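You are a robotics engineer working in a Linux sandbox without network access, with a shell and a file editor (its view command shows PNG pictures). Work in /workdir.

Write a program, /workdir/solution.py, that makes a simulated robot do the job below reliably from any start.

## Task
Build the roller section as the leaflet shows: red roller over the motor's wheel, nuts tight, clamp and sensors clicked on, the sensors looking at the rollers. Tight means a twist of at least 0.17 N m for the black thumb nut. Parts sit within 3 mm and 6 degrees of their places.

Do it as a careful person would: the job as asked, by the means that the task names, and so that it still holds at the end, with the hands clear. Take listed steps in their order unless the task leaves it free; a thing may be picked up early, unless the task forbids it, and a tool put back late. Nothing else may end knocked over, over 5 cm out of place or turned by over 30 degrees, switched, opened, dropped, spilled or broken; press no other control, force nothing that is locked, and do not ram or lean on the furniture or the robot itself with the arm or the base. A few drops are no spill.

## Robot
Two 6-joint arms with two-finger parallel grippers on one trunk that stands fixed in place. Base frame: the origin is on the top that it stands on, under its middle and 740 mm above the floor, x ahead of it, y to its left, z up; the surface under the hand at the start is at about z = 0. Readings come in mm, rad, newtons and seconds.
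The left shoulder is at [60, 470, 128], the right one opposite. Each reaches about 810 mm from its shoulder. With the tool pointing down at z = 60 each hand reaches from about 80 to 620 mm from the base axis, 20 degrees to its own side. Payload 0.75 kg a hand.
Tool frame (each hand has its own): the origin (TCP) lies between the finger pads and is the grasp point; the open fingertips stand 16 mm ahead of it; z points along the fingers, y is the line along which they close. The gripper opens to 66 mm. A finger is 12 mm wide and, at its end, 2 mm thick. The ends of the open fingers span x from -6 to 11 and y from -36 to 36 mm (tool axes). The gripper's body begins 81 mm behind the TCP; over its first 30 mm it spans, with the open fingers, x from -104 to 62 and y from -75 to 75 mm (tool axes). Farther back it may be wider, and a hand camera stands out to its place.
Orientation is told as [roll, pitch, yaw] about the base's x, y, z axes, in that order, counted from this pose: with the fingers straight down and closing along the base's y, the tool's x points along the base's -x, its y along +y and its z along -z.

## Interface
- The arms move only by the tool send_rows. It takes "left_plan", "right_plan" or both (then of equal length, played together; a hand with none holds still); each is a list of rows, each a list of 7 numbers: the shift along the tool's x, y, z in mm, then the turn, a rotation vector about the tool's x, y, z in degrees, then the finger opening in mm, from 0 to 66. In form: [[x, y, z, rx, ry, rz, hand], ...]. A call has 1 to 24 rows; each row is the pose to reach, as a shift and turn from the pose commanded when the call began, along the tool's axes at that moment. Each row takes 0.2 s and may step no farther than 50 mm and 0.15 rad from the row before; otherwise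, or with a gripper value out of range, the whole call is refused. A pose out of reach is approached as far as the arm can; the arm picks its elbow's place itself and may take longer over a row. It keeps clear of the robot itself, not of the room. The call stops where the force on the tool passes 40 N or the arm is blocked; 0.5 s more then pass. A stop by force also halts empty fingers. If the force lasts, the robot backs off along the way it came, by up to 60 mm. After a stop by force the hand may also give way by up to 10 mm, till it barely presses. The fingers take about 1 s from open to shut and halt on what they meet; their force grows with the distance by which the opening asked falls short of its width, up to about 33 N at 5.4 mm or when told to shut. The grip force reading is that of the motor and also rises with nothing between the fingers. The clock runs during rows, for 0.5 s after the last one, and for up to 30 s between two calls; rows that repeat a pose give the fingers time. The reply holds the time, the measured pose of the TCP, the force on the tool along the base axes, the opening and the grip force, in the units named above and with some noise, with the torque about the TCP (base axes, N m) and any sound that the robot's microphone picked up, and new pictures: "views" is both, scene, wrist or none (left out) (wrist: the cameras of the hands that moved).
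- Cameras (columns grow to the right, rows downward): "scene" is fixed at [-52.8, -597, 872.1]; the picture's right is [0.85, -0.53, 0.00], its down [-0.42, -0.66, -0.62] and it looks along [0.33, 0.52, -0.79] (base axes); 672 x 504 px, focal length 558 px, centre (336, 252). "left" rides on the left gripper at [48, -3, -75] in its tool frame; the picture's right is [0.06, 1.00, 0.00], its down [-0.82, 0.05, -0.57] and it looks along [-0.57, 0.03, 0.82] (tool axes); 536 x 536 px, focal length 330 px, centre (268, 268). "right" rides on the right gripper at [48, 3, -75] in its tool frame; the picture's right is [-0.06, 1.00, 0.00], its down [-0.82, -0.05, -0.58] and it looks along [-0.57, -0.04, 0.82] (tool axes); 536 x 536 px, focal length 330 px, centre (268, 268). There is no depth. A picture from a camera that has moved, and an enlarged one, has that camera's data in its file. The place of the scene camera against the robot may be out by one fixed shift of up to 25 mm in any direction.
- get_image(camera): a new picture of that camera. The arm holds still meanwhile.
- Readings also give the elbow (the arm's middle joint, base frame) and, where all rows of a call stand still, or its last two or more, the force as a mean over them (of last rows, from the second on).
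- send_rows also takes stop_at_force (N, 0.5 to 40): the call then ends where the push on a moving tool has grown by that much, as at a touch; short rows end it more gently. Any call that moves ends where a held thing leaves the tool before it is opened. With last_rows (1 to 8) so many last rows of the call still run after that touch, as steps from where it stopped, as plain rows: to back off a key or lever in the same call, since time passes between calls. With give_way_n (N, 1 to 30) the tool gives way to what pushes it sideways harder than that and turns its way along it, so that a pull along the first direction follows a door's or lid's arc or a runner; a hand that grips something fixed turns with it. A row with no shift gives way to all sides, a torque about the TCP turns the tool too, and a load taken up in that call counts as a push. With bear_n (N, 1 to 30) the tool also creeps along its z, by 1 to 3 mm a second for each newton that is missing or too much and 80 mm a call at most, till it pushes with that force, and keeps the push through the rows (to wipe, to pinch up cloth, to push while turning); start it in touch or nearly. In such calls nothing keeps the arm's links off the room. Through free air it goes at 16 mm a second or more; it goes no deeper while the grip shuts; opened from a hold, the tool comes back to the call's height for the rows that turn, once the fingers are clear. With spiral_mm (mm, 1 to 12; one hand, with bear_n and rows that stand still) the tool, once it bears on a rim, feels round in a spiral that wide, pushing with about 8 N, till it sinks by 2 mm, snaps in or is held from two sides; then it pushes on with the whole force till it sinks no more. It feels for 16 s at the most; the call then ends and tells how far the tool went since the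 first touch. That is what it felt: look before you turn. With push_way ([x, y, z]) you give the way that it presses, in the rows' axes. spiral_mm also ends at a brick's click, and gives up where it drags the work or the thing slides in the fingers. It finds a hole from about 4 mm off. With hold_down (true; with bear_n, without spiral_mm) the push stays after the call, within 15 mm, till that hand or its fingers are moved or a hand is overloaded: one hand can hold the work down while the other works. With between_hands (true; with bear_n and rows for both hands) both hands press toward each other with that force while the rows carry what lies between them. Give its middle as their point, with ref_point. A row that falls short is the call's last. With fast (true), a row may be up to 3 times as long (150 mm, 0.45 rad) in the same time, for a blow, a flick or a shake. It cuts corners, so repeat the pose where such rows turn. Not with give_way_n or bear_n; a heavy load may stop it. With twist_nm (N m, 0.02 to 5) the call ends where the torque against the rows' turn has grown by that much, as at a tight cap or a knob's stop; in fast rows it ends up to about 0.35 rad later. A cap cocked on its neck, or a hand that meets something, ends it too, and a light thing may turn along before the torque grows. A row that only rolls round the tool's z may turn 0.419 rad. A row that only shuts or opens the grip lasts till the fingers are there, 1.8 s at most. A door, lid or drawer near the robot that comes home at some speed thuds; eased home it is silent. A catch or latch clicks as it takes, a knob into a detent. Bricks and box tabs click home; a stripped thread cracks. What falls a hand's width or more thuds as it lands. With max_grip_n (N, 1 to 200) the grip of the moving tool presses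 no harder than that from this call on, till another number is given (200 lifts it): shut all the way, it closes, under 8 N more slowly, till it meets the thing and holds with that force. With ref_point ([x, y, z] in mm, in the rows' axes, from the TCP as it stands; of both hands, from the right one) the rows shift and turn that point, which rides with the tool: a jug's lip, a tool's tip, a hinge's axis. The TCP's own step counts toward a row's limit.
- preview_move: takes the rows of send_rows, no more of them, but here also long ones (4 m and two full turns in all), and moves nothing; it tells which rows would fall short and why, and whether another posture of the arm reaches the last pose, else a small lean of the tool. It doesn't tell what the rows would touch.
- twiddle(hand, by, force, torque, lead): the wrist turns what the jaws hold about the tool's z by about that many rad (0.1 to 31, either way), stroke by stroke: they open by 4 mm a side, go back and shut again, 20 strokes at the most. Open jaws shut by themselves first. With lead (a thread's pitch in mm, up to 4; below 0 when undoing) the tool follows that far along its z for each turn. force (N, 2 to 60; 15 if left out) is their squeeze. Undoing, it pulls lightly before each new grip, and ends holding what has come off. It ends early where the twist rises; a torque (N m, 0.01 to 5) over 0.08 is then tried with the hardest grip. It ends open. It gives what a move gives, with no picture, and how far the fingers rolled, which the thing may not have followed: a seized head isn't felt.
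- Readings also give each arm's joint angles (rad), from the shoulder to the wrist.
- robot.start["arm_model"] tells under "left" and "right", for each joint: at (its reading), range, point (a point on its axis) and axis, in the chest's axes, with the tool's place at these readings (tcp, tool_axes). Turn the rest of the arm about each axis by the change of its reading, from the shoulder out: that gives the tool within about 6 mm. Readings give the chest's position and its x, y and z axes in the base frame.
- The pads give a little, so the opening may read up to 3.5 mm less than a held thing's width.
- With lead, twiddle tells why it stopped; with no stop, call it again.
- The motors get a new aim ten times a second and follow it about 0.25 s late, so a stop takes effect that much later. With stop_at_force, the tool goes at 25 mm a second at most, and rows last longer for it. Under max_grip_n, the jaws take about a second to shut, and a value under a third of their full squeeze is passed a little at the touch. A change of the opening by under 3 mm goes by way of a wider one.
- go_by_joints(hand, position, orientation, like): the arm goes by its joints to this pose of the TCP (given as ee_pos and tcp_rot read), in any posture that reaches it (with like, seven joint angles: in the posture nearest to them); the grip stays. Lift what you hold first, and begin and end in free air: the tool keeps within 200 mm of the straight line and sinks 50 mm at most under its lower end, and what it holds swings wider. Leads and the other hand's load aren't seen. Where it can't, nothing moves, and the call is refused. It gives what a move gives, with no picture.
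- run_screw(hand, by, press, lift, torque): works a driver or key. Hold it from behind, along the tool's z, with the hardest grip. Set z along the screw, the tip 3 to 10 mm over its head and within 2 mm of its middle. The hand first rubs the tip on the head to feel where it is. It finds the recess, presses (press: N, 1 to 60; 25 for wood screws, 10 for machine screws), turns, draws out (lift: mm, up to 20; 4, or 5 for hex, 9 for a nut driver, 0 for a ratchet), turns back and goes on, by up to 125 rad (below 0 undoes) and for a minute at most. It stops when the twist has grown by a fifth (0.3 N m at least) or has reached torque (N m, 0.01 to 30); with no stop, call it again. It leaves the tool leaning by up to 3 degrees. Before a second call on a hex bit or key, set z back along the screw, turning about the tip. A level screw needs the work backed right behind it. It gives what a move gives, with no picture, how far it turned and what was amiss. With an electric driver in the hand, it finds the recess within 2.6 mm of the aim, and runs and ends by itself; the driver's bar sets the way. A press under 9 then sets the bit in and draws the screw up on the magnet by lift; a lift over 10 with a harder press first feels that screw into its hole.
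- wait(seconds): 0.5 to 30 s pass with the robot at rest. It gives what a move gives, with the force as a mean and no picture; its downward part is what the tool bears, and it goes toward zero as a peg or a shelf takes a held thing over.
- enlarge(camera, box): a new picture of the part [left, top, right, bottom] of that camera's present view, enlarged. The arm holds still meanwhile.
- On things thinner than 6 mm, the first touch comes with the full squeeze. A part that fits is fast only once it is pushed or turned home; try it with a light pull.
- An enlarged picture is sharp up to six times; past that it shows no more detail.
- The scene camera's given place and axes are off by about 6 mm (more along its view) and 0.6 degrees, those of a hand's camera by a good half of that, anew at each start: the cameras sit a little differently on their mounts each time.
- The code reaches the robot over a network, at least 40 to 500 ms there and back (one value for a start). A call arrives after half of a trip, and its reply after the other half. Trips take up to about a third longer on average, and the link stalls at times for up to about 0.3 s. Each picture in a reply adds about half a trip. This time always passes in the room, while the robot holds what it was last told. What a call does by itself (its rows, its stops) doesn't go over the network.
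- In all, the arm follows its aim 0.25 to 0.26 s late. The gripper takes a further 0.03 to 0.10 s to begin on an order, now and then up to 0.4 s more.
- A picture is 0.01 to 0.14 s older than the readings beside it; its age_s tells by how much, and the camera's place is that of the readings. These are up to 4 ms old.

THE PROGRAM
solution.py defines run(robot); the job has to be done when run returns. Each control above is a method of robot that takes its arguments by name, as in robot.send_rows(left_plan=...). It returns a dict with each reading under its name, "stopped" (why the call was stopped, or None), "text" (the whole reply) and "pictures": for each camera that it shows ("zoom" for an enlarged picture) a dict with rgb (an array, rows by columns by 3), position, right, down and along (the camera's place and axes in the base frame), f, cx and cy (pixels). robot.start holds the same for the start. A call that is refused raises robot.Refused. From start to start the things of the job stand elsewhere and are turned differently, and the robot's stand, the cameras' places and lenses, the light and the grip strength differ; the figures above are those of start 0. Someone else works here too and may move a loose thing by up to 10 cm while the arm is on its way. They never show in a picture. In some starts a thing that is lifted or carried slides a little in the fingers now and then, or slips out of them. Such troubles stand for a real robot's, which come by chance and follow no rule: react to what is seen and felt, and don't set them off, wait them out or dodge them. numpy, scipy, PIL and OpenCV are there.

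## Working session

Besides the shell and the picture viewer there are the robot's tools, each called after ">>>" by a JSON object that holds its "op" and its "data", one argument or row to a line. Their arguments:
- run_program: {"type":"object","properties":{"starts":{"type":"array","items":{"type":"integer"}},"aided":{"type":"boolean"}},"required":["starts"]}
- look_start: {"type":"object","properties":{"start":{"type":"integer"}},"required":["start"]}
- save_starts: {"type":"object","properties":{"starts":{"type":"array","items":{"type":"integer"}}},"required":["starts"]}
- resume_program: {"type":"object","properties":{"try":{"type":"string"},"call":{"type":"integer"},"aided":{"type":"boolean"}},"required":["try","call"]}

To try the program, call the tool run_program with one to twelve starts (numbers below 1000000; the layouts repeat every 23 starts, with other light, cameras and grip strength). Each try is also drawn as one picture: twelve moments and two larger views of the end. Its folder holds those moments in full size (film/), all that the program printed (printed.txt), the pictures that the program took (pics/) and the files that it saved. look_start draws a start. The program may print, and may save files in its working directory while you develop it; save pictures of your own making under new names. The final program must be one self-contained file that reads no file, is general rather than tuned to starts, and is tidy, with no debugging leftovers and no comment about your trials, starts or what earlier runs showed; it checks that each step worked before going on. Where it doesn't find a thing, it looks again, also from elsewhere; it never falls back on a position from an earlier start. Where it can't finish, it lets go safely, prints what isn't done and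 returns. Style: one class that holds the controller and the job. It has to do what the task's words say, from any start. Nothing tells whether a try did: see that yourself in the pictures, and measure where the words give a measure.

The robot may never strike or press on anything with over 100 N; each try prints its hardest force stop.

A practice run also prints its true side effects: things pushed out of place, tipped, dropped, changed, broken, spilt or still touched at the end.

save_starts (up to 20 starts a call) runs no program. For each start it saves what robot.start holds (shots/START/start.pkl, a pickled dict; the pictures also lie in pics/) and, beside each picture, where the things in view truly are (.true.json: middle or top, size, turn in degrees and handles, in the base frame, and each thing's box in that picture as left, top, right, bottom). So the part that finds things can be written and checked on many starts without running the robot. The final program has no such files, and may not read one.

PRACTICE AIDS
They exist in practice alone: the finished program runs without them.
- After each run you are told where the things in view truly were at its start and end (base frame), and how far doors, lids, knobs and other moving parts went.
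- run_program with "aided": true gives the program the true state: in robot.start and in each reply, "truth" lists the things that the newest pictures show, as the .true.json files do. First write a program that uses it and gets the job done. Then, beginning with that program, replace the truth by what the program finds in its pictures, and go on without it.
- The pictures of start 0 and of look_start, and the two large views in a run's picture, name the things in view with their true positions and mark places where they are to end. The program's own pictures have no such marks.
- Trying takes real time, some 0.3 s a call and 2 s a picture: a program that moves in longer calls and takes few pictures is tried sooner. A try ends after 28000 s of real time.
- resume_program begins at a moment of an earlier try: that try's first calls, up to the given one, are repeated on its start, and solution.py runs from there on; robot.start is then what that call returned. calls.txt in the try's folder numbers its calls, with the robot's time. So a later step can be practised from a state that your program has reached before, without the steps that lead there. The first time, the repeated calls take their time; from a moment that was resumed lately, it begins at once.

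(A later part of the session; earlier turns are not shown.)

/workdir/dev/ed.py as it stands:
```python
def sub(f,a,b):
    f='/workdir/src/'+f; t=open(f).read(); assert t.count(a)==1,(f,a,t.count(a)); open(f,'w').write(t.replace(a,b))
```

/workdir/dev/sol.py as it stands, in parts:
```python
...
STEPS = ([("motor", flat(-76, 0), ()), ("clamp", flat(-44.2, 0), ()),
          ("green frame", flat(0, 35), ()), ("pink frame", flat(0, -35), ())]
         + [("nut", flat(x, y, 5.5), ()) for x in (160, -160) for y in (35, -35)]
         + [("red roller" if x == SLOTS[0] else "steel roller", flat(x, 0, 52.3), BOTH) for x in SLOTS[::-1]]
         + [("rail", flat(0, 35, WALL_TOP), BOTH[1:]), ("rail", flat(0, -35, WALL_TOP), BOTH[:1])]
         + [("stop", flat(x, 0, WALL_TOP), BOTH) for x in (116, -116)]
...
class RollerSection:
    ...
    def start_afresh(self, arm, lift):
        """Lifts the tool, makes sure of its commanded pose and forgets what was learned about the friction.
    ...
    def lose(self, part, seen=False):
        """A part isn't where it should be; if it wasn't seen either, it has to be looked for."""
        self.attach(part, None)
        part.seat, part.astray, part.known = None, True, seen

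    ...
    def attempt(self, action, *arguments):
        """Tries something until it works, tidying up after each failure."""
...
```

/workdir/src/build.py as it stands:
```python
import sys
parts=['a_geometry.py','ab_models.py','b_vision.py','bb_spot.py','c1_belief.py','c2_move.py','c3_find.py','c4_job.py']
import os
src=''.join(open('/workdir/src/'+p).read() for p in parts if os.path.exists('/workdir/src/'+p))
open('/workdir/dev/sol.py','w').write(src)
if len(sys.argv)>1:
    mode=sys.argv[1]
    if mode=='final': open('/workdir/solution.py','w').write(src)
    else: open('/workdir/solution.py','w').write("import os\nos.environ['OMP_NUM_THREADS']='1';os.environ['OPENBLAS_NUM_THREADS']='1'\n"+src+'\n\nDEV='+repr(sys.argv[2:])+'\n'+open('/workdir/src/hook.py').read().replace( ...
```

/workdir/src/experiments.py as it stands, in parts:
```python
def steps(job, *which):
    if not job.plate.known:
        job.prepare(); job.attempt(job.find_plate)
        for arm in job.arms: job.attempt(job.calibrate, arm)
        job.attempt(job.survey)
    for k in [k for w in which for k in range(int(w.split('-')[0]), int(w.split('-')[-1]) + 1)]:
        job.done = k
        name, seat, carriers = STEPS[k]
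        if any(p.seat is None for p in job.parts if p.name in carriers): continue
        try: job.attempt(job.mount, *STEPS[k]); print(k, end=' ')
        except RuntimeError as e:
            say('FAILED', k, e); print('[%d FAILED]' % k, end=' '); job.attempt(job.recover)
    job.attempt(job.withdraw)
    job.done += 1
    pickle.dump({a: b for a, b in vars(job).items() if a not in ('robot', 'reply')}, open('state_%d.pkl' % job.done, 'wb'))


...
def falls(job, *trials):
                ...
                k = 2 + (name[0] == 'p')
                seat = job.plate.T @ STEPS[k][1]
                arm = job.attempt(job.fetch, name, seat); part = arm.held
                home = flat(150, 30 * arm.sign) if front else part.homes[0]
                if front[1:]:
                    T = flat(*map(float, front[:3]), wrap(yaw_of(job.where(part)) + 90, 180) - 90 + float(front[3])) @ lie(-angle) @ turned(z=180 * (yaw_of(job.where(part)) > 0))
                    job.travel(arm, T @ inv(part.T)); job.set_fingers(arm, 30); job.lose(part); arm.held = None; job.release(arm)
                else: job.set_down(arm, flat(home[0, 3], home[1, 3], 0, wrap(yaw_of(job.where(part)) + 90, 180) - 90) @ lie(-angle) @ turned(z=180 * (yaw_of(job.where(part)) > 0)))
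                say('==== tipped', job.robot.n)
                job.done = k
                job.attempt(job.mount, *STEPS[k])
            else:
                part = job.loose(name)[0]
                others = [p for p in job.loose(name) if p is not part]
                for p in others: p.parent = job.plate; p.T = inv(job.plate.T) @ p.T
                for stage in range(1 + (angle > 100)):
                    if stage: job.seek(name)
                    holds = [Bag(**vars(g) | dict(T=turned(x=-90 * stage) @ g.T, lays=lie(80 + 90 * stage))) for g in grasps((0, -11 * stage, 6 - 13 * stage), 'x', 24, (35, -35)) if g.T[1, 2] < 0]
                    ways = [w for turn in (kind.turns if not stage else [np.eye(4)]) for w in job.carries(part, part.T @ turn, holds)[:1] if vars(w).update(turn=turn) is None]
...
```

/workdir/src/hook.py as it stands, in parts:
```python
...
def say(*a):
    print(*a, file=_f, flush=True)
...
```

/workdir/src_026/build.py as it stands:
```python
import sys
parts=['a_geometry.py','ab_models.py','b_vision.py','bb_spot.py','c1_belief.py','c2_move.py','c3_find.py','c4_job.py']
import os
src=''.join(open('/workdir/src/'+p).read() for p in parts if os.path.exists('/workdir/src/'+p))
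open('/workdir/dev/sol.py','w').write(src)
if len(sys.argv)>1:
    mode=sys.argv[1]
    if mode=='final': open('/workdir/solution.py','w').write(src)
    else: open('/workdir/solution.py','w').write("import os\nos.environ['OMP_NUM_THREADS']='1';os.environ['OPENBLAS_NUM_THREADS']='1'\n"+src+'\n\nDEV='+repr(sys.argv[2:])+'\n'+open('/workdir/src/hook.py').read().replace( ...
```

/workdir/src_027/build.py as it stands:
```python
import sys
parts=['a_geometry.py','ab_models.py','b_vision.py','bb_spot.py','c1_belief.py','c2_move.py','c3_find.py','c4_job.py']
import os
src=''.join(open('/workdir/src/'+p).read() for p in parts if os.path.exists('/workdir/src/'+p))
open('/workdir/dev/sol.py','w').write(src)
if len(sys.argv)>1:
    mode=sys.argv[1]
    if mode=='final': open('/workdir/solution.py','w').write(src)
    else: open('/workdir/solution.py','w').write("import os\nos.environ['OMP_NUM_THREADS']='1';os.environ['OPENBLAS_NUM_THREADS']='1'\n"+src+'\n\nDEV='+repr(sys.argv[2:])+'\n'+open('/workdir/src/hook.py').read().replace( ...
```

>>> {"op": "run_program", "data": {
  "starts": [0,1,2,3,4,5,6,7]
}}

```text
start 0: the program ran to its end; ended at 694 s after 271 calls; force stops 0; side effects: none; picture: runs/032_start0/film.png
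truly, at the start (base frame, mm): gear motor middle [176.0, -264.0, 20.0], turned -73.0 degrees; pink side frame middle [488.0, 209.0, 35.0], turned -88.0 degrees; green side frame middle [471.0, -161.0, 35.0], turned -92.0 degrees; red drive roller middle [329.0, 386.0, 15.0], turned -105.0 degrees; steel roller middle [246.0, 461.0, 15.0], turned -105.0 degrees; steel roller middle [233.0, 413.0, 15.0], turned -105.0 degrees; steel roller middle [219.0, 365.0, 15.0], turned -105.0 degrees; steel roller middle [342.0, 434.0, 15.0], turned -105.0 degrees; steel roller middle [316.0, 338.0, 15.0], turned -105.0 degrees; guide rail middle [276.0, 269.0, 6.0], turned -8.0 degrees; end stop middle [497.0, 509.0, 9.0], turned -93.0 degrees; guide rail middle [320.0, -181.0, 6.0], turned -7.0 degrees; end stop middle [503.0, -376.0, 9.0], turned -95.0 degrees; motor clamp middle [208.0, -378.0, 18.0], turned -110.0 degrees; black thumb nut middle [417.0, -237.0, 8.0], turned 81.0 degrees; black thumb nut middle [401.0, -285.0, 8.0], turned 60.0 degrees
truly, at the end (base frame, mm): gear motor middle [176.0, -264.0, 20.0], turned -73.0 degrees; pink side frame middle [488.0, 209.0, 35.0], turned -88.0 degrees; green side frame middle [196.0, -29.0, 8.0], turned -92.0 degrees; red drive roller middle [329.0, 386.0, 15.0], turned -105.0 degrees; steel roller middle [246.0, 461.0, 15.0], turned -105.0 degrees; steel roller middle [233.0, 413.0, 15.0], turned -105.0 degrees; steel roller middle [219.0, 365.0, 15.0], turned -105.0 degrees; steel roller middle [342.0, 434.0, 15.0], turned -105.0 degrees; steel roller middle [316.0, 338.0, 15.0], turned -105.0 degrees; guide rail middle [276.0, 269.0, 6.0], turned -8.0 degrees; end stop middle [497.0, 509.0, 9.0], turned -93.0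 degrees; guide rail middle [320.0, -181.0, 6.0], turned -7.0 degrees; end stop middle [503.0, -376.0, 9.0], turned -95.0 degrees; motor clamp middle [208.0, -378.0, 18.0], turned -110.0 degrees; black thumb nut middle [417.0, -237.0, 8.0], turned 81.0 degrees; black thumb nut middle [401.0, -285.0, 8.0], turned 60.0 degrees
[2 no green frame is found]
Trying again, as no green frame is found.
[2 no green frame is found]
Trying again, as no green frame is found.
[2 no green frame is found]
green_frame:52:front FAILED no green frame is found;

start 1: the program ran to its end; ended at 688 s after 269 calls; force stops 0; side effects: none; picture: runs/032_start1/film.png
truly, at the start (base frame, mm): gear motor middle [148.0, -254.0, 20.0], turned -118.0 degrees; pink side frame middle [476.0, 222.0, 35.0], turned -91.0 degrees; green side frame middle [470.0, -182.0, 35.0], turned -89.0 degrees; red drive roller middle [325.0, 456.0, 15.0], turned -76.0 degrees; steel roller middle [216.0, 481.0, 15.0], turned -76.0 degrees; steel roller middle [228.0, 432.0, 15.0], turned -76.0 degrees; steel roller middle [240.0, 384.0, 15.0], turned -76.0 degrees; steel roller middle [314.0, 504.0, 15.0], turned -76.0 degrees; steel roller middle [337.0, 407.0, 15.0], turned -76.0 degrees; guide rail middle [247.0, 266.0, 6.0], turned -9.0 degrees; end stop middle [616.0, 410.0, 9.0], turned -98.0 degrees; guide rail middle [334.0, -221.0, 6.0], turned 4.0 degrees; end stop middle [614.0, -299.0, 9.0], turned -81.0 degrees; motor clamp middle [331.0, -437.0, 18.0], turned -124.0 degrees; black thumb nut middle [408.0, -278.0, 8.0], turned 118.0 degrees; black thumb nut middle [343.0, -372.0, 8.0], turned 67.0 degrees
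truly, at the end (base frame, mm): gear motor middle [148.0, -254.0, 20.0], turned -118.0 degrees; pink side frame middle [443.0, 223.0, 8.0], turned -92.0 degrees; green side frame middle [470.0, -182.0, 35.0], turned -89.0 degrees; red drive roller middle [325.0, 456.0, 15.0], turned -76.0 degrees; steel roller middle [216.0, 481.0, 15.0], turned -76.0 degrees; steel roller middle [228.0, 432.0, 15.0], turned -76.0 degrees; steel roller middle [240.0, 384.0, 15.0], turned -76.0 degrees; steel roller middle [314.0, 504.0, 15.0], turned -76.0 degrees; steel roller middle [337.0, 407.0, 15.0], turned -76.0 degrees; guide rail middle [247.0, 266.0, 6.0], turned -9.0 degrees; end stop middle [616.0, 410.0, 9.0], turned -98.0 degrees; guide rail middle [334.0, -221.0, 6.0], turned 4.0 degrees; end stop middle [614.0, -299.0, 9.0], turned -81.0 degrees; motor clamp middle [331.0, -437.0, 18.0], turned -124.0 degrees; black thumb nut middle [408.0, -278.0, 8.0], turned 118.0 degrees; black thumb nut middle [343.0, -372.0, 8.0], turned 67.0 degrees
[3 no pink frame is found]
Trying again, as no pink frame is found.
[3 no pink frame is found]
Trying again, as no pink frame is found.
[3 no pink frame is found]
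pink_frame:-52 FAILED no pink frame is found;

start 2: the program ran to its end; ended at 213 s after 88 calls; force stops 1, the hardest at 40 N; side effects: none; picture: runs/032_start2/film.png
truly, at the start (base frame, mm): gear motor middle [128.0, -186.0, 20.0], turned -103.0 degrees; pink side frame middle [489.0, 214.0, 35.0], turned -91.0 degrees; green side frame middle [481.0, -171.0, 35.0], turned -94.0 degrees; red drive roller middle [350.0, 447.0, 15.0], turned -77.0 degrees; steel roller middle [242.0, 473.0, 15.0], turned -77.0 degrees; steel roller middle [253.0, 424.0, 15.0], turned -77.0 degrees; steel roller middle [264.0, 375.0, 15.0], turned -77.0 degrees; steel roller middle [339.0, 496.0, 15.0], turned -77.0 degrees; steel roller middle [362.0, 398.0, 15.0], turned -77.0 degrees; guide rail middle [298.0, 267.0, 6.0], turned -2.0 degrees; guide rail middle [309.0, -184.0, 6.0], turned 0.0 degrees; end stop middle [420.0, -426.0, 9.0], turned -88.0 degrees; black thumb nut middle [424.0, -223.0, 8.0], turned 67.0 degrees; black thumb nut middle [315.0, -338.0, 8.0], turned 68.0 degrees; black thumb nut middle [216.0, -267.0, 8.0], turned 113.0 degrees; end sensor middle [265.0, -246.0, 14.0], turned -93.0 degrees
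truly, at the end (base frame, mm): gear motor middle [128.0, -186.0, 20.0], turned -103.0 degrees; pink side frame middle [489.0, 214.0, 35.0], turned -91.0 degrees; green side frame middle [140.0, 57.0, 35.0], turned -90.0 degrees; red drive roller middle [350.0, 447.0, 15.0], turned -77.0 degrees; steel roller middle [242.0, 473.0, 15.0], turned -77.0 degrees; steel roller middle [253.0, 424.0, 15.0], turned -77.0 degrees; steel roller middle [264.0, 375.0, 15.0], turned -77.0 degrees; steel roller middle [339.0, 496.0, 15.0], turned -77.0 degrees; steel roller middle [362.0, 398.0, 15.0], turned -77.0 degrees; guide rail middle [298.0, 267.0, 6.0], turned -2.0 degrees; end stop middle [512.0, 433.0, 9.0], turned -69.0 degrees; guide rail middle [309.0, -184.0, 6.0], turned 0.0 degrees; end stop middle [420.0, -426.0, 9.0], turned -88.0 degrees; motor clamp middle [308.0, -410.0, 18.0], turned -106.0 degrees; black thumb nut middle [424.0, -223.0, 8.0], turned 67.0 degrees; black thumb nut middle [424.0, -277.0, 8.0], turned 65.0 degrees
green_frame:52 FAILED the right arm didn't get there: stopped in row 20 (right hand): the force on the tool passed its limit at 40 N (the readings are from after the stop); the commanded pose is now the measured one;

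start 3: the program ran to its end; ended at 194 s after 84 calls; force stops 0; side effects: rs pink is still touched; picture: runs/032_start3/film.png
truly, at the start (base frame, mm): gear motor middle [153.0, -186.0, 20.0], turned -72.0 degrees; pink side frame middle [472.0, 263.0, 35.0], turned -92.0 degrees; green side frame middle [474.0, -126.0, 35.0], turned -93.0 degrees; red drive roller middle [355.0, 437.0, 15.0], turned -62.0 degrees; steel roller middle [243.0, 435.0, 15.0], turned -62.0 degrees; steel roller middle [266.0, 391.0, 15.0], turned -62.0 degrees; steel roller middle [290.0, 346.0, 15.0], turned -62.0 degrees; steel roller middle [332.0, 481.0, 15.0], turned -62.0 degrees; steel roller middle [378.0, 393.0, 15.0], turned -62.0 degrees; guide rail middle [302.0, 283.0, 6.0], turned -1.0 degrees; end stop middle [589.0, 463.0, 9.0], turned -74.0 degrees; guide rail middle [321.0, -194.0, 6.0], turned -1.0 degrees; end stop middle [521.0, -343.0, 9.0], turned -118.0 degrees; black thumb nut middle [392.0, -243.0, 8.0], turned 106.0 degrees; black thumb nut middle [445.0, -342.0, 8.0], turned 80.0 degrees; black thumb nut middle [423.0, -421.0, 8.0], turned 110.0 degrees
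truly, at the end (base frame, mm): gear motor middle [153.0, -186.0, 20.0], turned -72.0 degrees; pink side frame middle [445.0, 279.0, 126.0], turned -88.0 degrees; green side frame middle [474.0, -126.0, 35.0], turned -93.0 degrees; red drive roller middle [355.0, 437.0, 15.0], turned -62.0 degrees; steel roller middle [243.0, 435.0, 15.0], turned -62.0 degrees; steel roller middle [266.0, 391.0, 15.0], turned -62.0 degrees; steel roller middle [290.0, 346.0, 15.0], turned -62.0 degrees; steel roller middle [332.0, 481.0, 15.0], turned -62.0 degrees; steel roller middle [378.0, 393.0, 15.0], turned -62.0 degrees; guide rail middle [302.0, 283.0, 6.0], turned -1.0 degrees; guide rail middle [321.0, -194.0, 6.0], turned -1.0 degrees; end stop middle [521.0, -343.0, 9.0], turned -118.0 degrees; motor clamp middle [230.0, -403.0, 18.0], turned -121.0 degrees; black thumb nut middle [392.0, -243.0, 8.0], turned 106.0 degrees; black thumb nut middle [445.0, -342.0, 8.0], turned 80.0 degrees; black thumb nut middle [423.0, -421.0, 8.0], turned 110.0 degrees
pink_frame:52 FAILED the left arm didn't get there: out of reach; Trying again, as the left arm didn't get there: out of reach.
Trying again, as the left arm didn't get there: out of reach.
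); print(trial, 'FAILED', e, end='; '); job.attempt(job.recover)
                                                                  ~~~~~~~~~~~^^^^^^^^^^^^^
  File "solution.py", line 1826, in attempt
    raise RuntimeError(trouble) from None
RuntimeError: the left arm didn't get there: out of reach

start 4: the program ran to its end; ended at 226 s after 82 calls; force stops 0; side effects: none; picture: runs/032_start4/film.png
truly, at the start (base frame, mm): gear motor middle [152.0, -233.0, 20.0], turned -73.0 degrees; pink side frame middle [484.0, 265.0, 35.0], turned -93.0 degrees; green side frame middle [483.0, -147.0, 35.0], turned -93.0 degrees; red drive roller middle [348.0, 426.0, 15.0], turned -84.0 degrees; steel roller middle [243.0, 465.0, 15.0], turned -84.0 degrees; steel roller middle [248.0, 415.0, 15.0], turned -84.0 degrees; steel roller middle [254.0, 366.0, 15.0], turned -84.0 degrees; steel roller middle [342.0, 476.0, 15.0], turned -84.0 degrees; steel roller middle [353.0, 377.0, 15.0], turned -84.0 degrees; guide rail middle [301.0, 267.0, 6.0], turned 8.0 degrees; end stop middle [480.0, 520.0, 9.0], turned -70.0 degrees; guide rail middle [304.0, -226.0, 6.0], turned -3.0 degrees; end stop middle [593.0, -294.0, 9.0], turned -100.0 degrees; motor clamp middle [301.0, -420.0, 18.0], turned -62.0 degrees; black thumb nut middle [345.0, -175.0, 8.0], turned 92.0 degrees; black thumb nut middle [301.0, -354.0, 8.0], turned 86.0 degrees
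truly, at the end (base frame, mm): gear motor middle [152.0, -233.0, 20.0], turned -73.0 degrees; pink side frame middle [138.0, 64.0, 35.0], turned -89.0 degrees; green side frame middle [483.0, -147.0, 35.0], turned -93.0 degrees; red drive roller middle [348.0, 426.0, 15.0], turned -84.0 degrees; steel roller middle [243.0, 465.0, 15.0], turned -84.0 degrees; steel roller middle [248.0, 415.0, 15.0], turned -84.0 degrees; steel roller middle [254.0, 366.0, 15.0], turned -84.0 degrees; steel roller middle [342.0, 476.0, 15.0], turned -84.0 degrees; steel roller middle [353.0, 377.0, 15.0], turned -84.0 degrees; guide rail middle [301.0, 267.0, 6.0], turned 8.0 degrees; guide rail middle [304.0, -226.0, 6.0], turned -3.0 degrees; end stop middle [593.0, -294.0, 9.0], turned -100.0 degrees; motor clamp middle [301.0, -420.0, 18.0], turned -62.0 degrees; black thumb nut middle [301.0, -354.0, 8.0], turned 86.0 degrees; black thumb nut middle [392.0, -375.0, 8.0], turned 63.0 degrees; black thumb nut middle [431.0, -291.0, 8.0], turned 95.0 degrees
pink_frame:-52:front FAILED the left arm didn't get there: out of reach;

start 5: the program ran to its end; ended at 725 s after 270 calls; force stops 0; side effects: none; picture: runs/032_start5/film.png
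truly, at the start (base frame, mm): gear motor middle [137.0, -203.0, 20.0], turned -86.0 degrees; pink side frame middle [473.0, 214.0, 35.0], turned -87.0 degrees; green side frame middle [476.0, -171.0, 35.0], turned -92.0 degrees; red drive roller middle [337.0, 407.0, 15.0], turned -78.0 degrees; steel roller middle [229.0, 435.0, 15.0], turned -78.0 degrees; steel roller middle [240.0, 386.0, 15.0], turned -78.0 degrees; steel roller middle [250.0, 337.0, 15.0], turned -78.0 degrees; steel roller middle [327.0, 456.0, 15.0], turned -78.0 degrees; steel roller middle [348.0, 358.0, 15.0], turned -78.0 degrees; guide rail middle [330.0, 266.0, 6.0], turned 4.0 degrees; end stop middle [505.0, 490.0, 9.0], turned -56.0 degrees; guide rail middle [303.0, -205.0, 6.0], turned -12.0 degrees; end stop middle [466.0, -407.0, 9.0], turned -93.0 degrees; black thumb nut middle [328.0, -312.0, 8.0], turned 77.0 degrees; black thumb nut middle [389.0, -282.0, 8.0], turned 81.0 degrees; black thumb nut middle [389.0, -333.0, 8.0], turned 103.0 degrees
truly, at the end (base frame, mm): gear motor middle [145.0, -208.0, 17.0], turned -77.0 degrees; pink side frame middle [473.0, 214.0, 35.0], turned -87.0 degrees; green side frame middle [196.0, -29.0, 8.0], turned -85.0 degrees; red drive roller middle [337.0, 407.0, 15.0], turned -78.0 degrees; steel roller middle [229.0, 435.0, 15.0], turned -78.0 degrees; steel roller middle [240.0, 386.0, 15.0], turned -78.0 degrees; steel roller middle [250.0, 337.0, 15.0], turned -78.0 degrees; steel roller middle [327.0, 456.0, 15.0], turned -78.0 degrees; steel roller middle [348.0, 358.0, 15.0], turned -78.0 degrees; guide rail middle [330.0, 266.0, 6.0], turned 4.0 degrees; end stop middle [505.0, 490.0, 9.0], turned -56.0 degrees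; guide rail middle [303.0, -205.0, 6.0], turned -12.0 degrees; end stop middle [466.0, -407.0, 9.0], turned -93.0 degrees; motor clamp middle [280.0, -412.0, 18.0], turned -119.0 degrees; black thumb nut middle [328.0, -312.0, 8.0], turned 77.0 degrees; black thumb nut middle [389.0, -282.0, 8.0], turned 81.0 degrees
[2 no green frame is found]
Trying again, as no green frame is found.
[2 no green frame is found]
Trying again, as no green frame is found.
[2 no green frame is found]
green_frame:52:front FAILED no green frame is found;

start 6: the program ran to its end; ended at 686 s after 264 calls; force stops 0; side effects: none; picture: runs/032_start6/film.png
truly, at the start (base frame, mm): gear motor middle [175.0, -300.0, 20.0], turned -103.0 degrees; pink side frame middle [474.0, 238.0, 35.0], turned -91.0 degrees; green side frame middle [467.0, -139.0, 35.0], turned -90.0 degrees; red drive roller middle [337.0, 399.0, 15.0], turned -114.0 degrees; steel roller middle [266.0, 485.0, 15.0], turned -114.0 degrees; steel roller middle [246.0, 440.0, 15.0], turned -114.0 degrees; steel roller middle [225.0, 394.0, 15.0], turned -114.0 degrees; steel roller middle [357.0, 445.0, 15.0], turned -114.0 degrees; steel roller middle [317.0, 353.0, 15.0], turned -114.0 degrees; guide rail middle [302.0, 263.0, 6.0], turned 1.0 degrees; end stop middle [577.0, 377.0, 9.0], turned -54.0 degrees; guide rail middle [308.0, -220.0, 6.0], turned 5.0 degrees; end stop middle [613.0, -352.0, 9.0], turned -124.0 degrees; motor clamp middle [267.0, -412.0, 18.0], turned -94.0 degrees; black thumb nut middle [422.0, -285.0, 8.0], turned 90.0 degrees; black thumb nut middle [522.0, -263.0, 8.0], turned 83.0 degrees
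truly, at the end (base frame, mm): gear motor middle [175.0, -300.0, 20.0], turned -103.0 degrees; pink side frame middle [474.0, 238.0, 35.0], turned -91.0 degrees; green side frame middle [432.0, -140.0, 14.0], turned -89.0 degrees; red drive roller middle [337.0, 399.0, 15.0], turned -114.0 degrees; steel roller middle [266.0, 485.0, 15.0], turned -114.0 degrees; steel roller middle [246.0, 440.0, 15.0], turned -114.0 degrees; steel roller middle [225.0, 394.0, 15.0], turned -114.0 degrees; steel roller middle [357.0, 445.0, 15.0], turned -114.0 degrees; steel roller middle [317.0, 353.0, 15.0], turned -114.0 degrees; guide rail middle [302.0, 263.0, 6.0], turned 1.0 degrees; end stop middle [577.0, 377.0, 9.0], turned -54.0 degrees; guide rail middle [306.0, -220.0, 6.0], turned 5.0 degrees; end stop middle [613.0, -352.0, 9.0], turned -124.0 degrees; motor clamp middle [267.0, -412.0, 18.0], turned -94.0 degrees; black thumb nut middle [422.0, -285.0, 8.0], turned 90.0 degrees; black thumb nut middle [522.0, -263.0, 8.0], turned 83.0 degrees
[2 no green frame is found]
Trying again, as no green frame is found.
[2 no green frame is found]
Trying again, as no green frame is found.
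[2 no green frame is found]
green_frame:-52 FAILED no green frame is found;

start 7: the program ran to its end; ended at 731 s after 266 calls; force stops 0; side effects: none; picture: runs/032_start7/film.png
truly, at the start (base frame, mm): gear motor middle [210.0, -302.0, 20.0], turned -95.0 degrees; pink side frame middle [473.0, 236.0, 35.0], turned -92.0 degrees; green side frame middle [472.0, -143.0, 35.0], turned -88.0 degrees; red drive roller middle [369.0, 386.0, 15.0], turned -112.0 degrees; steel roller middle [295.0, 470.0, 15.0], turned -112.0 degrees; steel roller middle [276.0, 424.0, 15.0], turned -112.0 degrees; steel roller middle [257.0, 377.0, 15.0], turned -112.0 degrees; steel roller middle [388.0, 432.0, 15.0], turned -112.0 degrees; steel roller middle [350.0, 339.0, 15.0], turned -112.0 degrees; guide rail middle [297.0, 270.0, 6.0], turned -6.0 degrees; end stop middle [530.0, 495.0, 9.0], turned -127.0 degrees; guide rail middle [235.0, -206.0, 6.0], turned -2.0 degrees; end stop middle [460.0, -414.0, 9.0], turned -50.0 degrees; motor clamp middle [261.0, -424.0, 18.0], turned -84.0 degrees; black thumb nut middle [418.0, -246.0, 8.0], turned 103.0 degrees; black thumb nut middle [414.0, -327.0, 8.0], turned 79.0 degrees
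truly, at the end (base frame, mm): gear motor middle [210.0, -302.0, 20.0], turned -95.0 degrees; pink side frame middle [199.0, 32.0, 8.0], turned -93.0 degrees; green side frame middle [472.0, -143.0, 35.0], turned -88.0 degrees; red drive roller middle [369.0, 386.0, 15.0], turned -112.0 degrees; steel roller middle [295.0, 470.0, 15.0], turned -112.0 degrees; steel roller middle [276.0, 424.0, 15.0], turned -112.0 degrees; steel roller middle [257.0, 377.0, 15.0], turned -112.0 degrees; steel roller middle [388.0, 432.0, 15.0], turned -112.0 degrees; steel roller middle [350.0, 339.0, 15.0], turned -112.0 degrees; guide rail middle [297.0, 270.0, 6.0], turned -6.0 degrees; end stop middle [530.0, 495.0, 9.0], turned -127.0 degrees; guide rail middle [235.0, -206.0, 6.0], turned -2.0 degrees; end stop middle [460.0, -414.0, 9.0], turned -50.0 degrees; motor clamp middle [261.0, -424.0, 18.0], turned -84.0 degrees; black thumb nut middle [418.0, -246.0, 8.0], turned 103.0 degrees; black thumb nut middle [414.0, -327.0, 8.0], turned 79.0 degrees
[3 no pink frame is found]
Trying again, as no pink frame is found.
[3 no pink frame is found]
Trying again, as no pink frame is found.
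[3 no pink frame is found]
pink_frame:52:front FAILED no pink frame is found;
```

```bash
cd /workdir; for s in 3 4; do echo "-- $s"; grep -v '^   pic' runs/032_start$s/dev.txt | sed -n '/==== trial/,$p' | cut -c1-220 | head -40; tail -12 runs/032_start$s/calls.txt | cut -c1-200; done; cat src/c2_move.py | sed -n 1,245p
```

```text
-- 3
==== trial pink_frame:52 63
#63 t=163 cpu=16 fetch pink frame 
#63 t=163 cpu=16 pick left pink frame cost 0.40 [475.69 257.89 56.00 | -0.00 -0.00 -92.69] w 8 at [475.83 260.88   0.  ] aside 0  False
   #72 servo 3 calls from [-1.26 0.13 -1.80 | 0.11 0.05 0.01] to [0.06 -0.21 -0.27 | -0.17 -0.51 -0.10]
   #73 fingers 0 -> 7.7 25.1
#74 t=181 cpu=17 set_down left 
   #75 send_rows: None left hand out of reach, approached as far as the arm can: row 14 (row 14: joint 5 at its end (1 is at the shoulder); short by 3.0 mm and 0.105 rad)
  !! set_down: the left arm didn't get there: out of reach
FAILED pink_frame:52 the left arm didn't get there: out of reach
#75 t=185 cpu=17 recover
#75 t=185 cpu=17 start_afresh left 25
   #76 send_rows: None left hand out of reach, approached as far as the arm can: row 2 (row 2: joint 5 at its end (1 is at the shoulder); short by 6.0 mm and 0.0 rad)
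#77 t=187 cpu=17 set_down left 
   #78 send_rows: None left hand out of reach, approached as far as the arm can: row 1 (row 1: joint 5 at its end (1 is at the shoulder); short by 8.0 mm and 0.0 rad)
  !! set_down: the left arm didn't get there: out of reach
  !! recover: the left arm didn't get there: out of reach
#78 t=188 cpu=17 recover
#78 t=188 cpu=17 start_afresh left 25
   #79 send_rows: None left hand out of reach, approached as far as the arm can: row 2 (row 2: joint 5 at its end (1 is at the shoulder); short by 6.0 mm and 0.0 rad)
#80 t=190 cpu=17 set_down left 
   #81 send_rows: None left hand out of reach, approached as far as the arm can: row 1 (row 1: joint 5 at its end (1 is at the shoulder); short by 5.0 mm and 0.0 rad)
  !! set_down: the left arm didn't get there: out of reach
  !! recover: the left arm didn't get there: out of reach
#81 t=191 cpu=17 recover
#81 t=191 cpu=17 start_afresh left 25
   #82 send_rows: None left hand out of reach, approached as far as the arm can: row 3 (row 3: joint 5 at its end (1 is at the shoulder); short by 7.0 mm and 0.017 rad)
#83 t=193 cpu=17 set_down left 
   #84 send_rows: None left hand out of reach, approached as far as the arm can: row 1 (row 1: joint 5 at its end (1 is at the shoulder); short by 7.0 mm and 0.0 rad)
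  !! set_down: the left arm didn't get there: out of reach
  !! recover: the left arm didn't get there: out of reach
Traceback (most recent call last):
  File "solution.py", line 2031, in run
    globals()[DEV[0]](job, *DEV[1:]) if DEV else job.build()
    ~~~~~~~~~~~~~~~~~^^^^^^^^^^^^^^^
  File "solution.py", line 2020, in falls
    say('FAILED', trial, e); print(trial, 'FAILED', e, end='; '); job.attempt(job.recover)
                                                                  ~~~~~~~~~~~^^^^^^^^^^^^^
  File "solution.py", line 1826, in attempt
    raise RuntimeError(trouble) from None
RuntimeError: the left arm didn't get there: out of reach
73 180.6 s send_rows
74 181.4 s send_rows
75 185.1 s send_rows
76 186.2 s send_rows
77 187.0 s go_by_joints
78 188.1 s send_rows
79 189.1 s send_rows
80 190.0 s go_by_joints
81 191.0 s send_rows
82 192.3 s send_rows
83 193.1 s go_by_joints
84 194.1 s send_rows
-- 4
==== trial pink_frame:-52:front 63
#63 t=180 cpu=12 fetch pink frame 
#63 t=180 cpu=12 pick left pink frame cost 0.54 [483.04 254.77 56.00 | -0.00 -0.00 -94.07] w 8 at [483.25 257.76   0.  ] aside 0  False
   #69 servo 0 calls from [0.15 -0.06 -1.39 | 0.17 0.18 0.09] to [0.15 -0.06 -1.39 | 0.17 0.18 0.09]
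   #70 fingers 0 -> 7.6 25.2
#71 t=196 cpu=13 set_down left 
   #73 send_rows: None left hand out of reach, approached as far as the arm can: row 5 (row 5: the arm would meet the robot's body; short by 16.0 mm and 0.017 rad)
  !! set_down: the left arm didn't get there: out of reach
FAILED pink_frame:-52:front the left arm didn't get there: out of reach
#73 t=203 cpu=13 recover
#73 t=203 cpu=13 start_afresh left 25
#75 t=207 cpu=13 set_down left 
#78 t=215 cpu=13 release left
   #79 fingers 18 -> 17.6 0.0
#80 t=220 cpu=13 withdraw
left errors [-0.23 -0.07  0.09  2.53 -0.25 -2.89] [-0.16 -0.01  0.05  0.01 -0.05  0.  ] [-0.01 -0.01 -0.02  0.06] mount [-2.63 0.49 -0.60 | 0.20 -0.27 -0.06] drag [[0.1, 1.4, 2.2, -0.3, -0.9, 0.2], [0.0, 1.6, 0.8, 0.1, 0
right errors [-0.38 -0.07  0.36 -1.18  2.35 -0.01] [ 0.07 -0.01 -0.27 -0.06  0.04  0.04] [-0.02  0.07  0.13  0.17] mount [2.53 2.13 -0.55 | 0.32 0.10 -0.01] drag [[1.1, 1.8, 2.7, -1.5, -1.6, 0.9], [0.4, 0.3, 1.8, -0.8, -
plate [301.28 35.45 15.99 | 0.00 0.00 -90.62]
pink frame True [134.24 61.09 0.00 | 0.00 0.00 -89.96] 
green frame True [476.76 -152.80 0.00 | 0.00 0.00 86.07] 
rail True [300.37 261.85 0.00 | 0.00 0.00 7.72] 
rail True [297.16 -228.79 -0.00 | 0.00 0.00 176.46] 
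stop True [482.13 513.15 -0.00 | 0.00 0.00 109.11] 
stop True [585.78 -301.12 -0.00 | 0.00 0.00 79.85] 
red roller True [348.11 420.77 15.00 | 0.00 0.00 95.67] 
clamp True [292.90 -423.92 0.00 | 0.00 0.00 117.66] 
sensor True [225.05 -324.60 -0.00 | -0.00 -0.00 -103.89] 
sensor True [356.55 -433.26 -0.00 | -0.00 -0.00 -105.52] 
motor True [141.32 -236.35 0.00 | 0.00 0.00 -73.86] 
steel roller True [243.96 460.62 15.00 | 0.00 0.00 95.55] 
steel roller True [252.77 361.94 15.00 | 0.00 0.00 95.72] 
steel roller True [247.58 411.39 15.00 | 0.00 0.00 95.74] 
steel roller True [352.95 371.18 15.00 | 0.00 0.00 95.48] 
steel roller True [343.36 470.57 15.00 | 0.00 0.00 95.49] 
nut True [293.40 -357.59 -0.00 | 0.00 0.00 15.08] 
nut True [338.81 -179.28 -0.00 | 0.00 0.00 23.48] 
nut True [383.91 -379.80 -0.00 | 0.00 0.00 21.37] 
nut True [423.61 -296.45 -0.00 | 0.00 0.00 15.41] 
calls 82 t 225.6 cpu 13.046061603
71 195.8 s send_rows
72 201.1 s send_rows
73 203.0 s send_rows
74 205.5 s send_rows
75 206.6 s go_by_joints
76 211.0 s send_rows
77 212.1 s send_rows
78 215.4 s send_rows
79 217.1 s send_rows
80 219.6 s send_rows
81 224.5 s send_rows
82 225.6 s send_rows
    # ------------------------------------------------------------ moving
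    def joints_for(self, arm, T, near=None):
        """The joint readings at which the tool truly has this pose, or None."""
        chain, goal, q = arm.chain, T @ inv(arm.tool.T), near
        if near is None:
            q = np.array([0.0, 0.2, 1.3, 0.0, 1.6, 0.0])
            heading = lambda P: np.arctan2(*(P[:2, 3] - chain.point[0, :2])[::-1])
            q[0] = (heading(goal) - heading(forward(chain, q)[0])) * chain.axis[0, 2]
            now, J, _ = forward(chain, q)
            q[ROLL] = between(now, goal)[3:] @ J[3:, ROLL]
        true = backward(chain, goal, q)
        if true is None:
            return None
        if near is None:
            true[ROLL] = wrap(true[ROLL], 2 * np.pi)
        q = true - arm.wrist.errors[:6]
        return true - self.bend(arm, q) @ arm.wrist.errors

    def reaches(self, arm, T, elbow=0.6):
        """The joint readings for a pose that is well within reach, or None. The upper arm mustn't lean far back."""
        q = self.joints_for(arm, T)
        if q is not None and q[ELBOW] > elbow and q[SHOULDER] > -0.75:
            if (q > arm.chain.limits[:, 0] + 0.1).all() and (q < arm.chain.limits[:, 1] - 0.1).all():
                return q
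        return None

    def foot_gap(self, arm, q, opening, aside=0.0):
        """How far the fingers are from the zone round the arm's foot that the robot keeps them out of."""
        edges = [(2.5 + e * t, aside + s * (opening / 2 - 2 + 26 * t), 16 - 78 * t)
                 for t in np.linspace(0, 1, 13) for e in (-36, 22) for s in (-1, 1)]
        x, y, z = (put(forward(arm.chain, self.aim_for(arm, q))[0], edges) - arm.foot).T
        radius = np.interp(np.degrees(np.arctan2(arm.sign * y, x)), list(FOOT), list(FOOT.values()))
        return np.maximum(np.hypot(x, y) - radius, z - FOOT_TOP).min()

    def wall_gap(self, arm, q):
        """How far the top of the upper arm, which leans back for a near pose, is from the side wall."""
        _, J, points = forward(arm.chain, q)
        top = points[SHOULDER, 1] + 300 * np.sin(q[SHOULDER]) * np.cross(J[3:, SHOULDER], UP)[1]
        return self.middle + SIDE_WALL - 30 - top

    def keep_off(self):
        return [moved(s, flat(0, self.middle)) for s in ROOM] + STANDS

    def aim_for(self, arm, q, way=0.0):
        """The joint aims that hold the arm at q, or that bring it there against friction going this way."""
        return q - SAG * weight_torques(arm.chain, q) - arm.drag[:, 0] + way * (FRICTION + arm.drag[:, 1])

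    def play(self, arm, poses, **options):
        """Sends commanded poses as the rows of one call."""
        rows = [six(inv(arm.aim) @ T) * np.r_[1, 1, 1, [180 / np.pi] * 3] for T in poses]
        plan = [row.round(6).tolist() + [float(arm.opening)] for row in rows]
        self.read(self.robot.send_rows(**{arm.side + "_plan": plan}, **options))
        arm.aim, arm.parked = poses[-1], False
        if self.reply["stopped"] or "out of reach" in self.reply["text"]:
            arm.aim = self.tool_reading(self.reply, arm.side)
            raise RuntimeError(f"the {arm.side} arm didn't get there: {self.reply['stopped'] or 'out of reach'}")

    def send(self, arm, aims, **options):
        """Plays joint aims, in rows that are short enough."""
        poses = [arm.aim]
        for aim in aims:
            last = poses[-1]
            change = six(inv(last) @ forward(arm.chain, aim)[0])
            n = int(max(length(change[:3]) / 48, length(change[3:]) / (0.42 if "fast" in options else 0.14))) + 1
            poses += [last @ step(change * k / n) for k in range(1, n + 1)]
        for k in range(1, len(poses), 20):
            self.play(arm, poses[k:k + 20], **options)

    def jump(self, arm, q):
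        """Goes to these joint readings by the robot's own path, which also makes the commanded pose known."""
        T = forward(arm.chain, self.aim_for(arm, q))[0]
        angles = Rotation.from_matrix(T[:3, :3] @ TOOL_DOWN).as_euler("xyz")
        self.read(self.robot.go_by_joints(hand=arm.side, position=T[:3, 3].tolist(), orientation=angles.tolist(),
                                          like=np.insert(q, 2, 0.0).tolist()))
        arm.aim = self.tool_reading(self.reply, arm.side) if self.reply["stopped"] else T

    def start_afresh(self, arm, lift):
        """Lifts the tool, makes sure of its commanded pose and forgets what was learned about the friction.

        An empty hand that leans far comes upright, on a path that the robot keeps clear of its body.
        """
        steep = lean_of(self.where(arm.tool)) > LEAN + 5 and not arm.held
        with contextlib.suppress(RuntimeError):
            self.move(arm, raised(self.where(arm.tool), lift + 100 * steep), pace=10, free=False)
        arm.drag, arm.drag_cov = np.zeros((6, 2)), DRAG_COV.copy()
        self.jump(arm, self.joints_for(arm, pose((300, 120 * arm.sign, 220), TOOL_DOWN)) if steep else arm.q)

    def drive(self, arm, path, free=True):
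        """Leads the joints along a path and leaves them in the middle of their friction. In free air it learns it."""
        aims, way, last, begin = [], np.zeros(6), arm.q, arm.q
        for q in path:
            moves = np.abs(q - last) > 3e-4
            way, last = np.where(moves, np.sign(q - last), way), np.where(moves, q, last)
            aims.append(self.aim_for(arm, q, way))
        self.send(arm, aims + [aims[-1]] * 2 + [self.aim_for(arm, path[-1])])
        for j in np.flatnonzero(way * free):
            slope, cov = np.array([1.0, -way[j]]), arm.drag_cov[j]
            noise = SCATTER[j] * (1 if abs(path[-1][j] - begin[j]) < 0.03 else 2)
            gain = cov @ slope / (slope @ cov @ slope + noise ** 2)
            arm.drag[j] += gain * np.clip(arm.q[j] - path[-1][j], -FRICTION[j] - noise, FRICTION[j] + noise)
            arm.drag[j, 1] = np.clip(arm.drag[j, 1], -0.6 * FRICTION[j], FRICTION[j])
            cov -= np.outer(gain, slope @ cov)

    def line(self, arm, q, A, B, pace):
        """Joint readings along the straight line from pose A, at q, to pose B, as near as reach and wall allow."""
        inward = unit((arm.chain.point[0] - B[:3, 3]) * (1, 1, 0))
        ends = (self.joints_for(arm, pose(inward * short) @ B) for short in range(0, 80, 8))
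        end = next((end for end in ends if end is not None and end[ELBOW] > 0.35), None)
        if end is None:
            raise RuntimeError(f"the {arm.side} arm can't reach there")
        turn = max(np.abs(end - q).max(), length(between(A, B)[3:]))
        n = int(1.3 * max(length(B[:3, 3] - A[:3, 3]) / pace, turn / 0.13)) + 2
        path, first, last = [], *(forward(arm.chain, at)[0] for at in (q, end))
        for t in np.arange(1, n + 1) / n:
            t -= 0.05 * np.sin(2 * np.pi * t)
            near = q + t * (end - q)
            T = pose(first[:3, 3] + t * (last[:3, 3] - first[:3, 3]), forward(arm.chain, near)[0][:3, :3])
            outward = unit((T[:3, 3] - arm.foot) * (1, 1, 0))
            tries = (backward(arm.chain, pose(outward * wide) @ T, near) for wide in range(0, 150, 3))
            path.append(next((at for at in tries if at is not None and self.wall_gap(arm, at) > 0), near))
        return path

    def move(self, arm, *goals, pace=35.0, free=True):
        """Takes the tool through these poses along straight lines."""
        path, A = [arm.q], self.where(arm.tool)
        for B in goals:
            path += self.line(arm, path[-1], A, B, pace)
            A = B
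        self.drive(arm, path[1:], free)

    def servo(self, arm, goal, points=((0, 0, 0),), tolerance=0.4, gap=0.0):
        """Lines these points of the tool up with where they are at the goal, which a dip by the gap then reaches.

        Small moves scatter, so it uses few joints and goes on till one comes out well.
        """
        arms = np.asarray(points, float) @ goal[:3, :3].T
        rows = [np.c_[np.eye(3), -skew(r)] / [[tolerance], [tolerance], [1.5]] / np.sqrt(len(arms)) for r in arms]
        rows = np.vstack(rows + [np.c_[np.zeros((3, 3)), np.eye(3) / np.radians(1.5)]])
        for count in range(20):
            J = forward(arm.chain, arm.q)[1]
            swing, height = J[:, SHOULDER] / J[2, SHOULDER], np.eye(6)[2]
            W = np.vstack([rows - np.outer(rows @ swing, height), height / 1.8])
            miss = W @ (between(self.where(arm.tool), goal) + gap * swing)
            if length(miss) < 1 + 0.04 * count + 0.2 * max(0, count - 12):
                return
            options = []
            for chosen in list(itertools.product((False, True), repeat=6))[1:]:
                j, change = np.flatnonzero(chosen), np.zeros(6)
                A = W @ J[:, j]
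                change[j] = np.linalg.lstsq(A, miss, rcond=None)[0]
                options.append((length(A @ change[j] - miss) ** 2 + 0.5 * ((A * SCATTER[j]) ** 2).sum(), change))
            self.drive(arm, [arm.q + min(options, key=lambda option: option[0])[1]])
        raise RuntimeError(f"the {arm.side} arm doesn't settle")

    def dip(self, arm, depth):
        """Lowers the tool by the shoulder alone, so that the other joints stay where they are."""
        change = -depth / forward(arm.chain, arm.q)[1][2, SHOULDER] * np.eye(6)[SHOULDER]
        self.drive(arm, [arm.q + change * t for t in (0.5, 1.0)], free=depth < 0)

    def bearing(self, arm, force):
        """The joint aims at which the tool, where it stands, pushes straight down with this force (N)."""
        lead = -force * forward(arm.chain, arm.q)[1][2] * 1e-3 / STIFFNESS
        return self.aim_for(arm, arm.q, np.clip(lead / FRICTION, -1, 1) * (np.arange(6) < 3)) + lead

    def press(self, arm, force):
        """Pushes down, then eases off to a light touch, slowly enough that the hand doesn't spring up."""
        self.send(arm, [self.bearing(arm, force * t) for t in (0.2, 0.4, 0.6, 0.8, 1, 1, 1)])
        self.send(arm, [self.bearing(arm, light) for light in np.linspace(force, 2, 7)[1:]])

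    def roll(self, arm, angle, force=0.0):
        """Turns the upright tool clockwise, pushing down with this force. Returns the twist (N m) that it meets."""
        way = -np.sign(forward(arm.chain, arm.q)[1][5, ROLL])
        aim = self.bearing(arm, force) + way * angle * np.eye(6)[ROLL]
        self.send(arm, [aim] * 2, fast=True)
        return way * (aim - self.aim_for(arm, arm.q))[ROLL] * STIFFNESS[ROLL]

    def set_fingers(self, arm, opening):
        arm.opening = opening
        self.play(arm, [arm.aim])

    def relief(self):
        """The height of the known things on a 5 mm grid, widened by a margin."""
        things = [node for node in self.things() if all(node is not arm.held for arm in self.arms)]
        solids = [put(T, s.corners) for node in things for T in [self.where(node)] for s in node.kind.model.solids]
        solids.sort(key=lambda corners: corners[:, 2].max())
        heights = draw(np.zeros((300, 180), np.float32), [c[:, :2] / 5 + (10, 150) for c in solids],
                       [float(c[:, 2].max()) for c in solids])
        return cv2.dilate(heights, cv2.getStructuringElement(cv2.MORPH_ELLIPSE, (9, 9)))

    def headroom(self, arm, A, B):
        """The height at which the tool, with what it holds, clears everything between two poses."""
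        points = np.array([(x, s * (max(arm.width, arm.opening) / 2 + y), z)
                           for s in (-1, 0, 1) for x, y, z in ((3, 2, 16), (-12, 14, -15), (15, 14, -15))] + [*PALM])
        if arm.held:
            points = np.vstack([points, put(arm.held.T, arm.held.kind.model.rows[::20, :3])])
        relief, need = self.relief(), 0.0
        q = self.joints_for(arm, A)
        poses = [A, B] + [forward(arm.chain, at)[0] for at in self.line(arm, arm.q if q is None else q, A, B, 20)]
        for T in poses:
            P = put(T, points)
            column, row = np.clip(P[:, :2] / 5 + (10, 150), 0, (179, 299)).astype(int).T
            floor = np.maximum(relief[row, column], 25 if arm.held else 60)
            need = max(need, (floor - P[:, 2]).max() + T[2, 3] + 16)
        return need

    def route(self, arm, goal):
        """Poses that lead up as far as needed, across and down to the goal, wide of the back wall and the foot."""
        way = [self.where(arm.tool), goal]
        if length(way[0][:2, 3] - goal[:2, 3]) > 80:
            for T in way[:]:
                out = (T[:3, 3] - arm.foot) * (1, 1, 0)
                if T[0, 3] > 500 or length(out) < 190:
                    way.insert(-1, pose((440 - T[0, 3], 0, 0) if T[0, 3] > 500 else unit(out) * 215 - out) @ T)
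        needs = [self.headroom(arm, A, B) for A, B in zip(way, way[1:])]
        lifts = [max(0, max(needs[max(0, k - 1):k + 1]) - T[2, 3]) for k, T in enumerate(way)]
        high = [raised(T, lift) for T, lift in zip(way, lifts)]
        return high[int(lifts[0] < 3):len(high) - int(lifts[-1] < 3)] + [goal]

    def travel(self, arm, goal):
        """Takes an arm to the goal, with the other one out of its way."""
        for other in self.arms:
            if other is not arm:
                self.park(other)
        self.move(arm, *self.route(arm, goal))

    def park(self, arm):
        if not arm.parked:
            goal = flat(290, 400 * arm.sign, 190, -20 * arm.sign) @ pose(turn=TOOL_DOWN)
            self.move(arm, *self.route(arm, goal))
            arm.parked = True

    def view(self, arm, at, distance, yaw=0.0, pitches=(10, 0, -10, -20, -30), lean=0.0):
        """Takes the camera to where it has this point in the clear part of its picture; False if it can't."""
        ray = arm.camera.T[:3, :3] @ unit(np.array([0, -0.33, 1.0]))
        for pitch in pitches:
            R = (turned(z=yaw) @ turned(lean, pitch))[:3, :3] @ TOOL_DOWN
            T = pose(at - R @ (arm.camera.T[:3, 3] + distance * ray), R)
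            q, hand = self.reaches(arm, T), put(T, hand_points(WIDE))
            room = min(clearance(self.keep_off(), hand).min(), hand[:, 2].min())
            if q is not None and min(room, self.foot_gap(arm, q, WIDE), self.wall_gap(arm, q)) > 15:
                arm.opening = WIDE
                self.travel(arm, T)
                return True
        return False
```

```bash
cd /workdir/src; cat > /tmp/e1.py <<'EOF'
from ed import sub
sub('experiments.py','''                say('==== tipped', job.robot.n)
                job.done = k
''','''                job.lose(part); job.start_afresh(arm, 10)
                say('==== tipped', job.robot.n)
                job.done = k
''')
sub('experiments.py','''                job.attempt(job.mount, *STEPS[k])
''','''                if k == 3: job.attempt(job.mount, *STEPS[2])
                job.attempt(job.mount, *STEPS[k])
''')
EOF
PYTHONPATH=/workdir/dev python /tmp/e1.py; python build.py dev falls green_frame:52:front / pink_frame:-52 / green_frame:-52 / pink_frame:52:front / pink_frame:-52 / green_frame:52:front / green_frame:-52 / pink_frame:52:front
```

```text
(no output)
```

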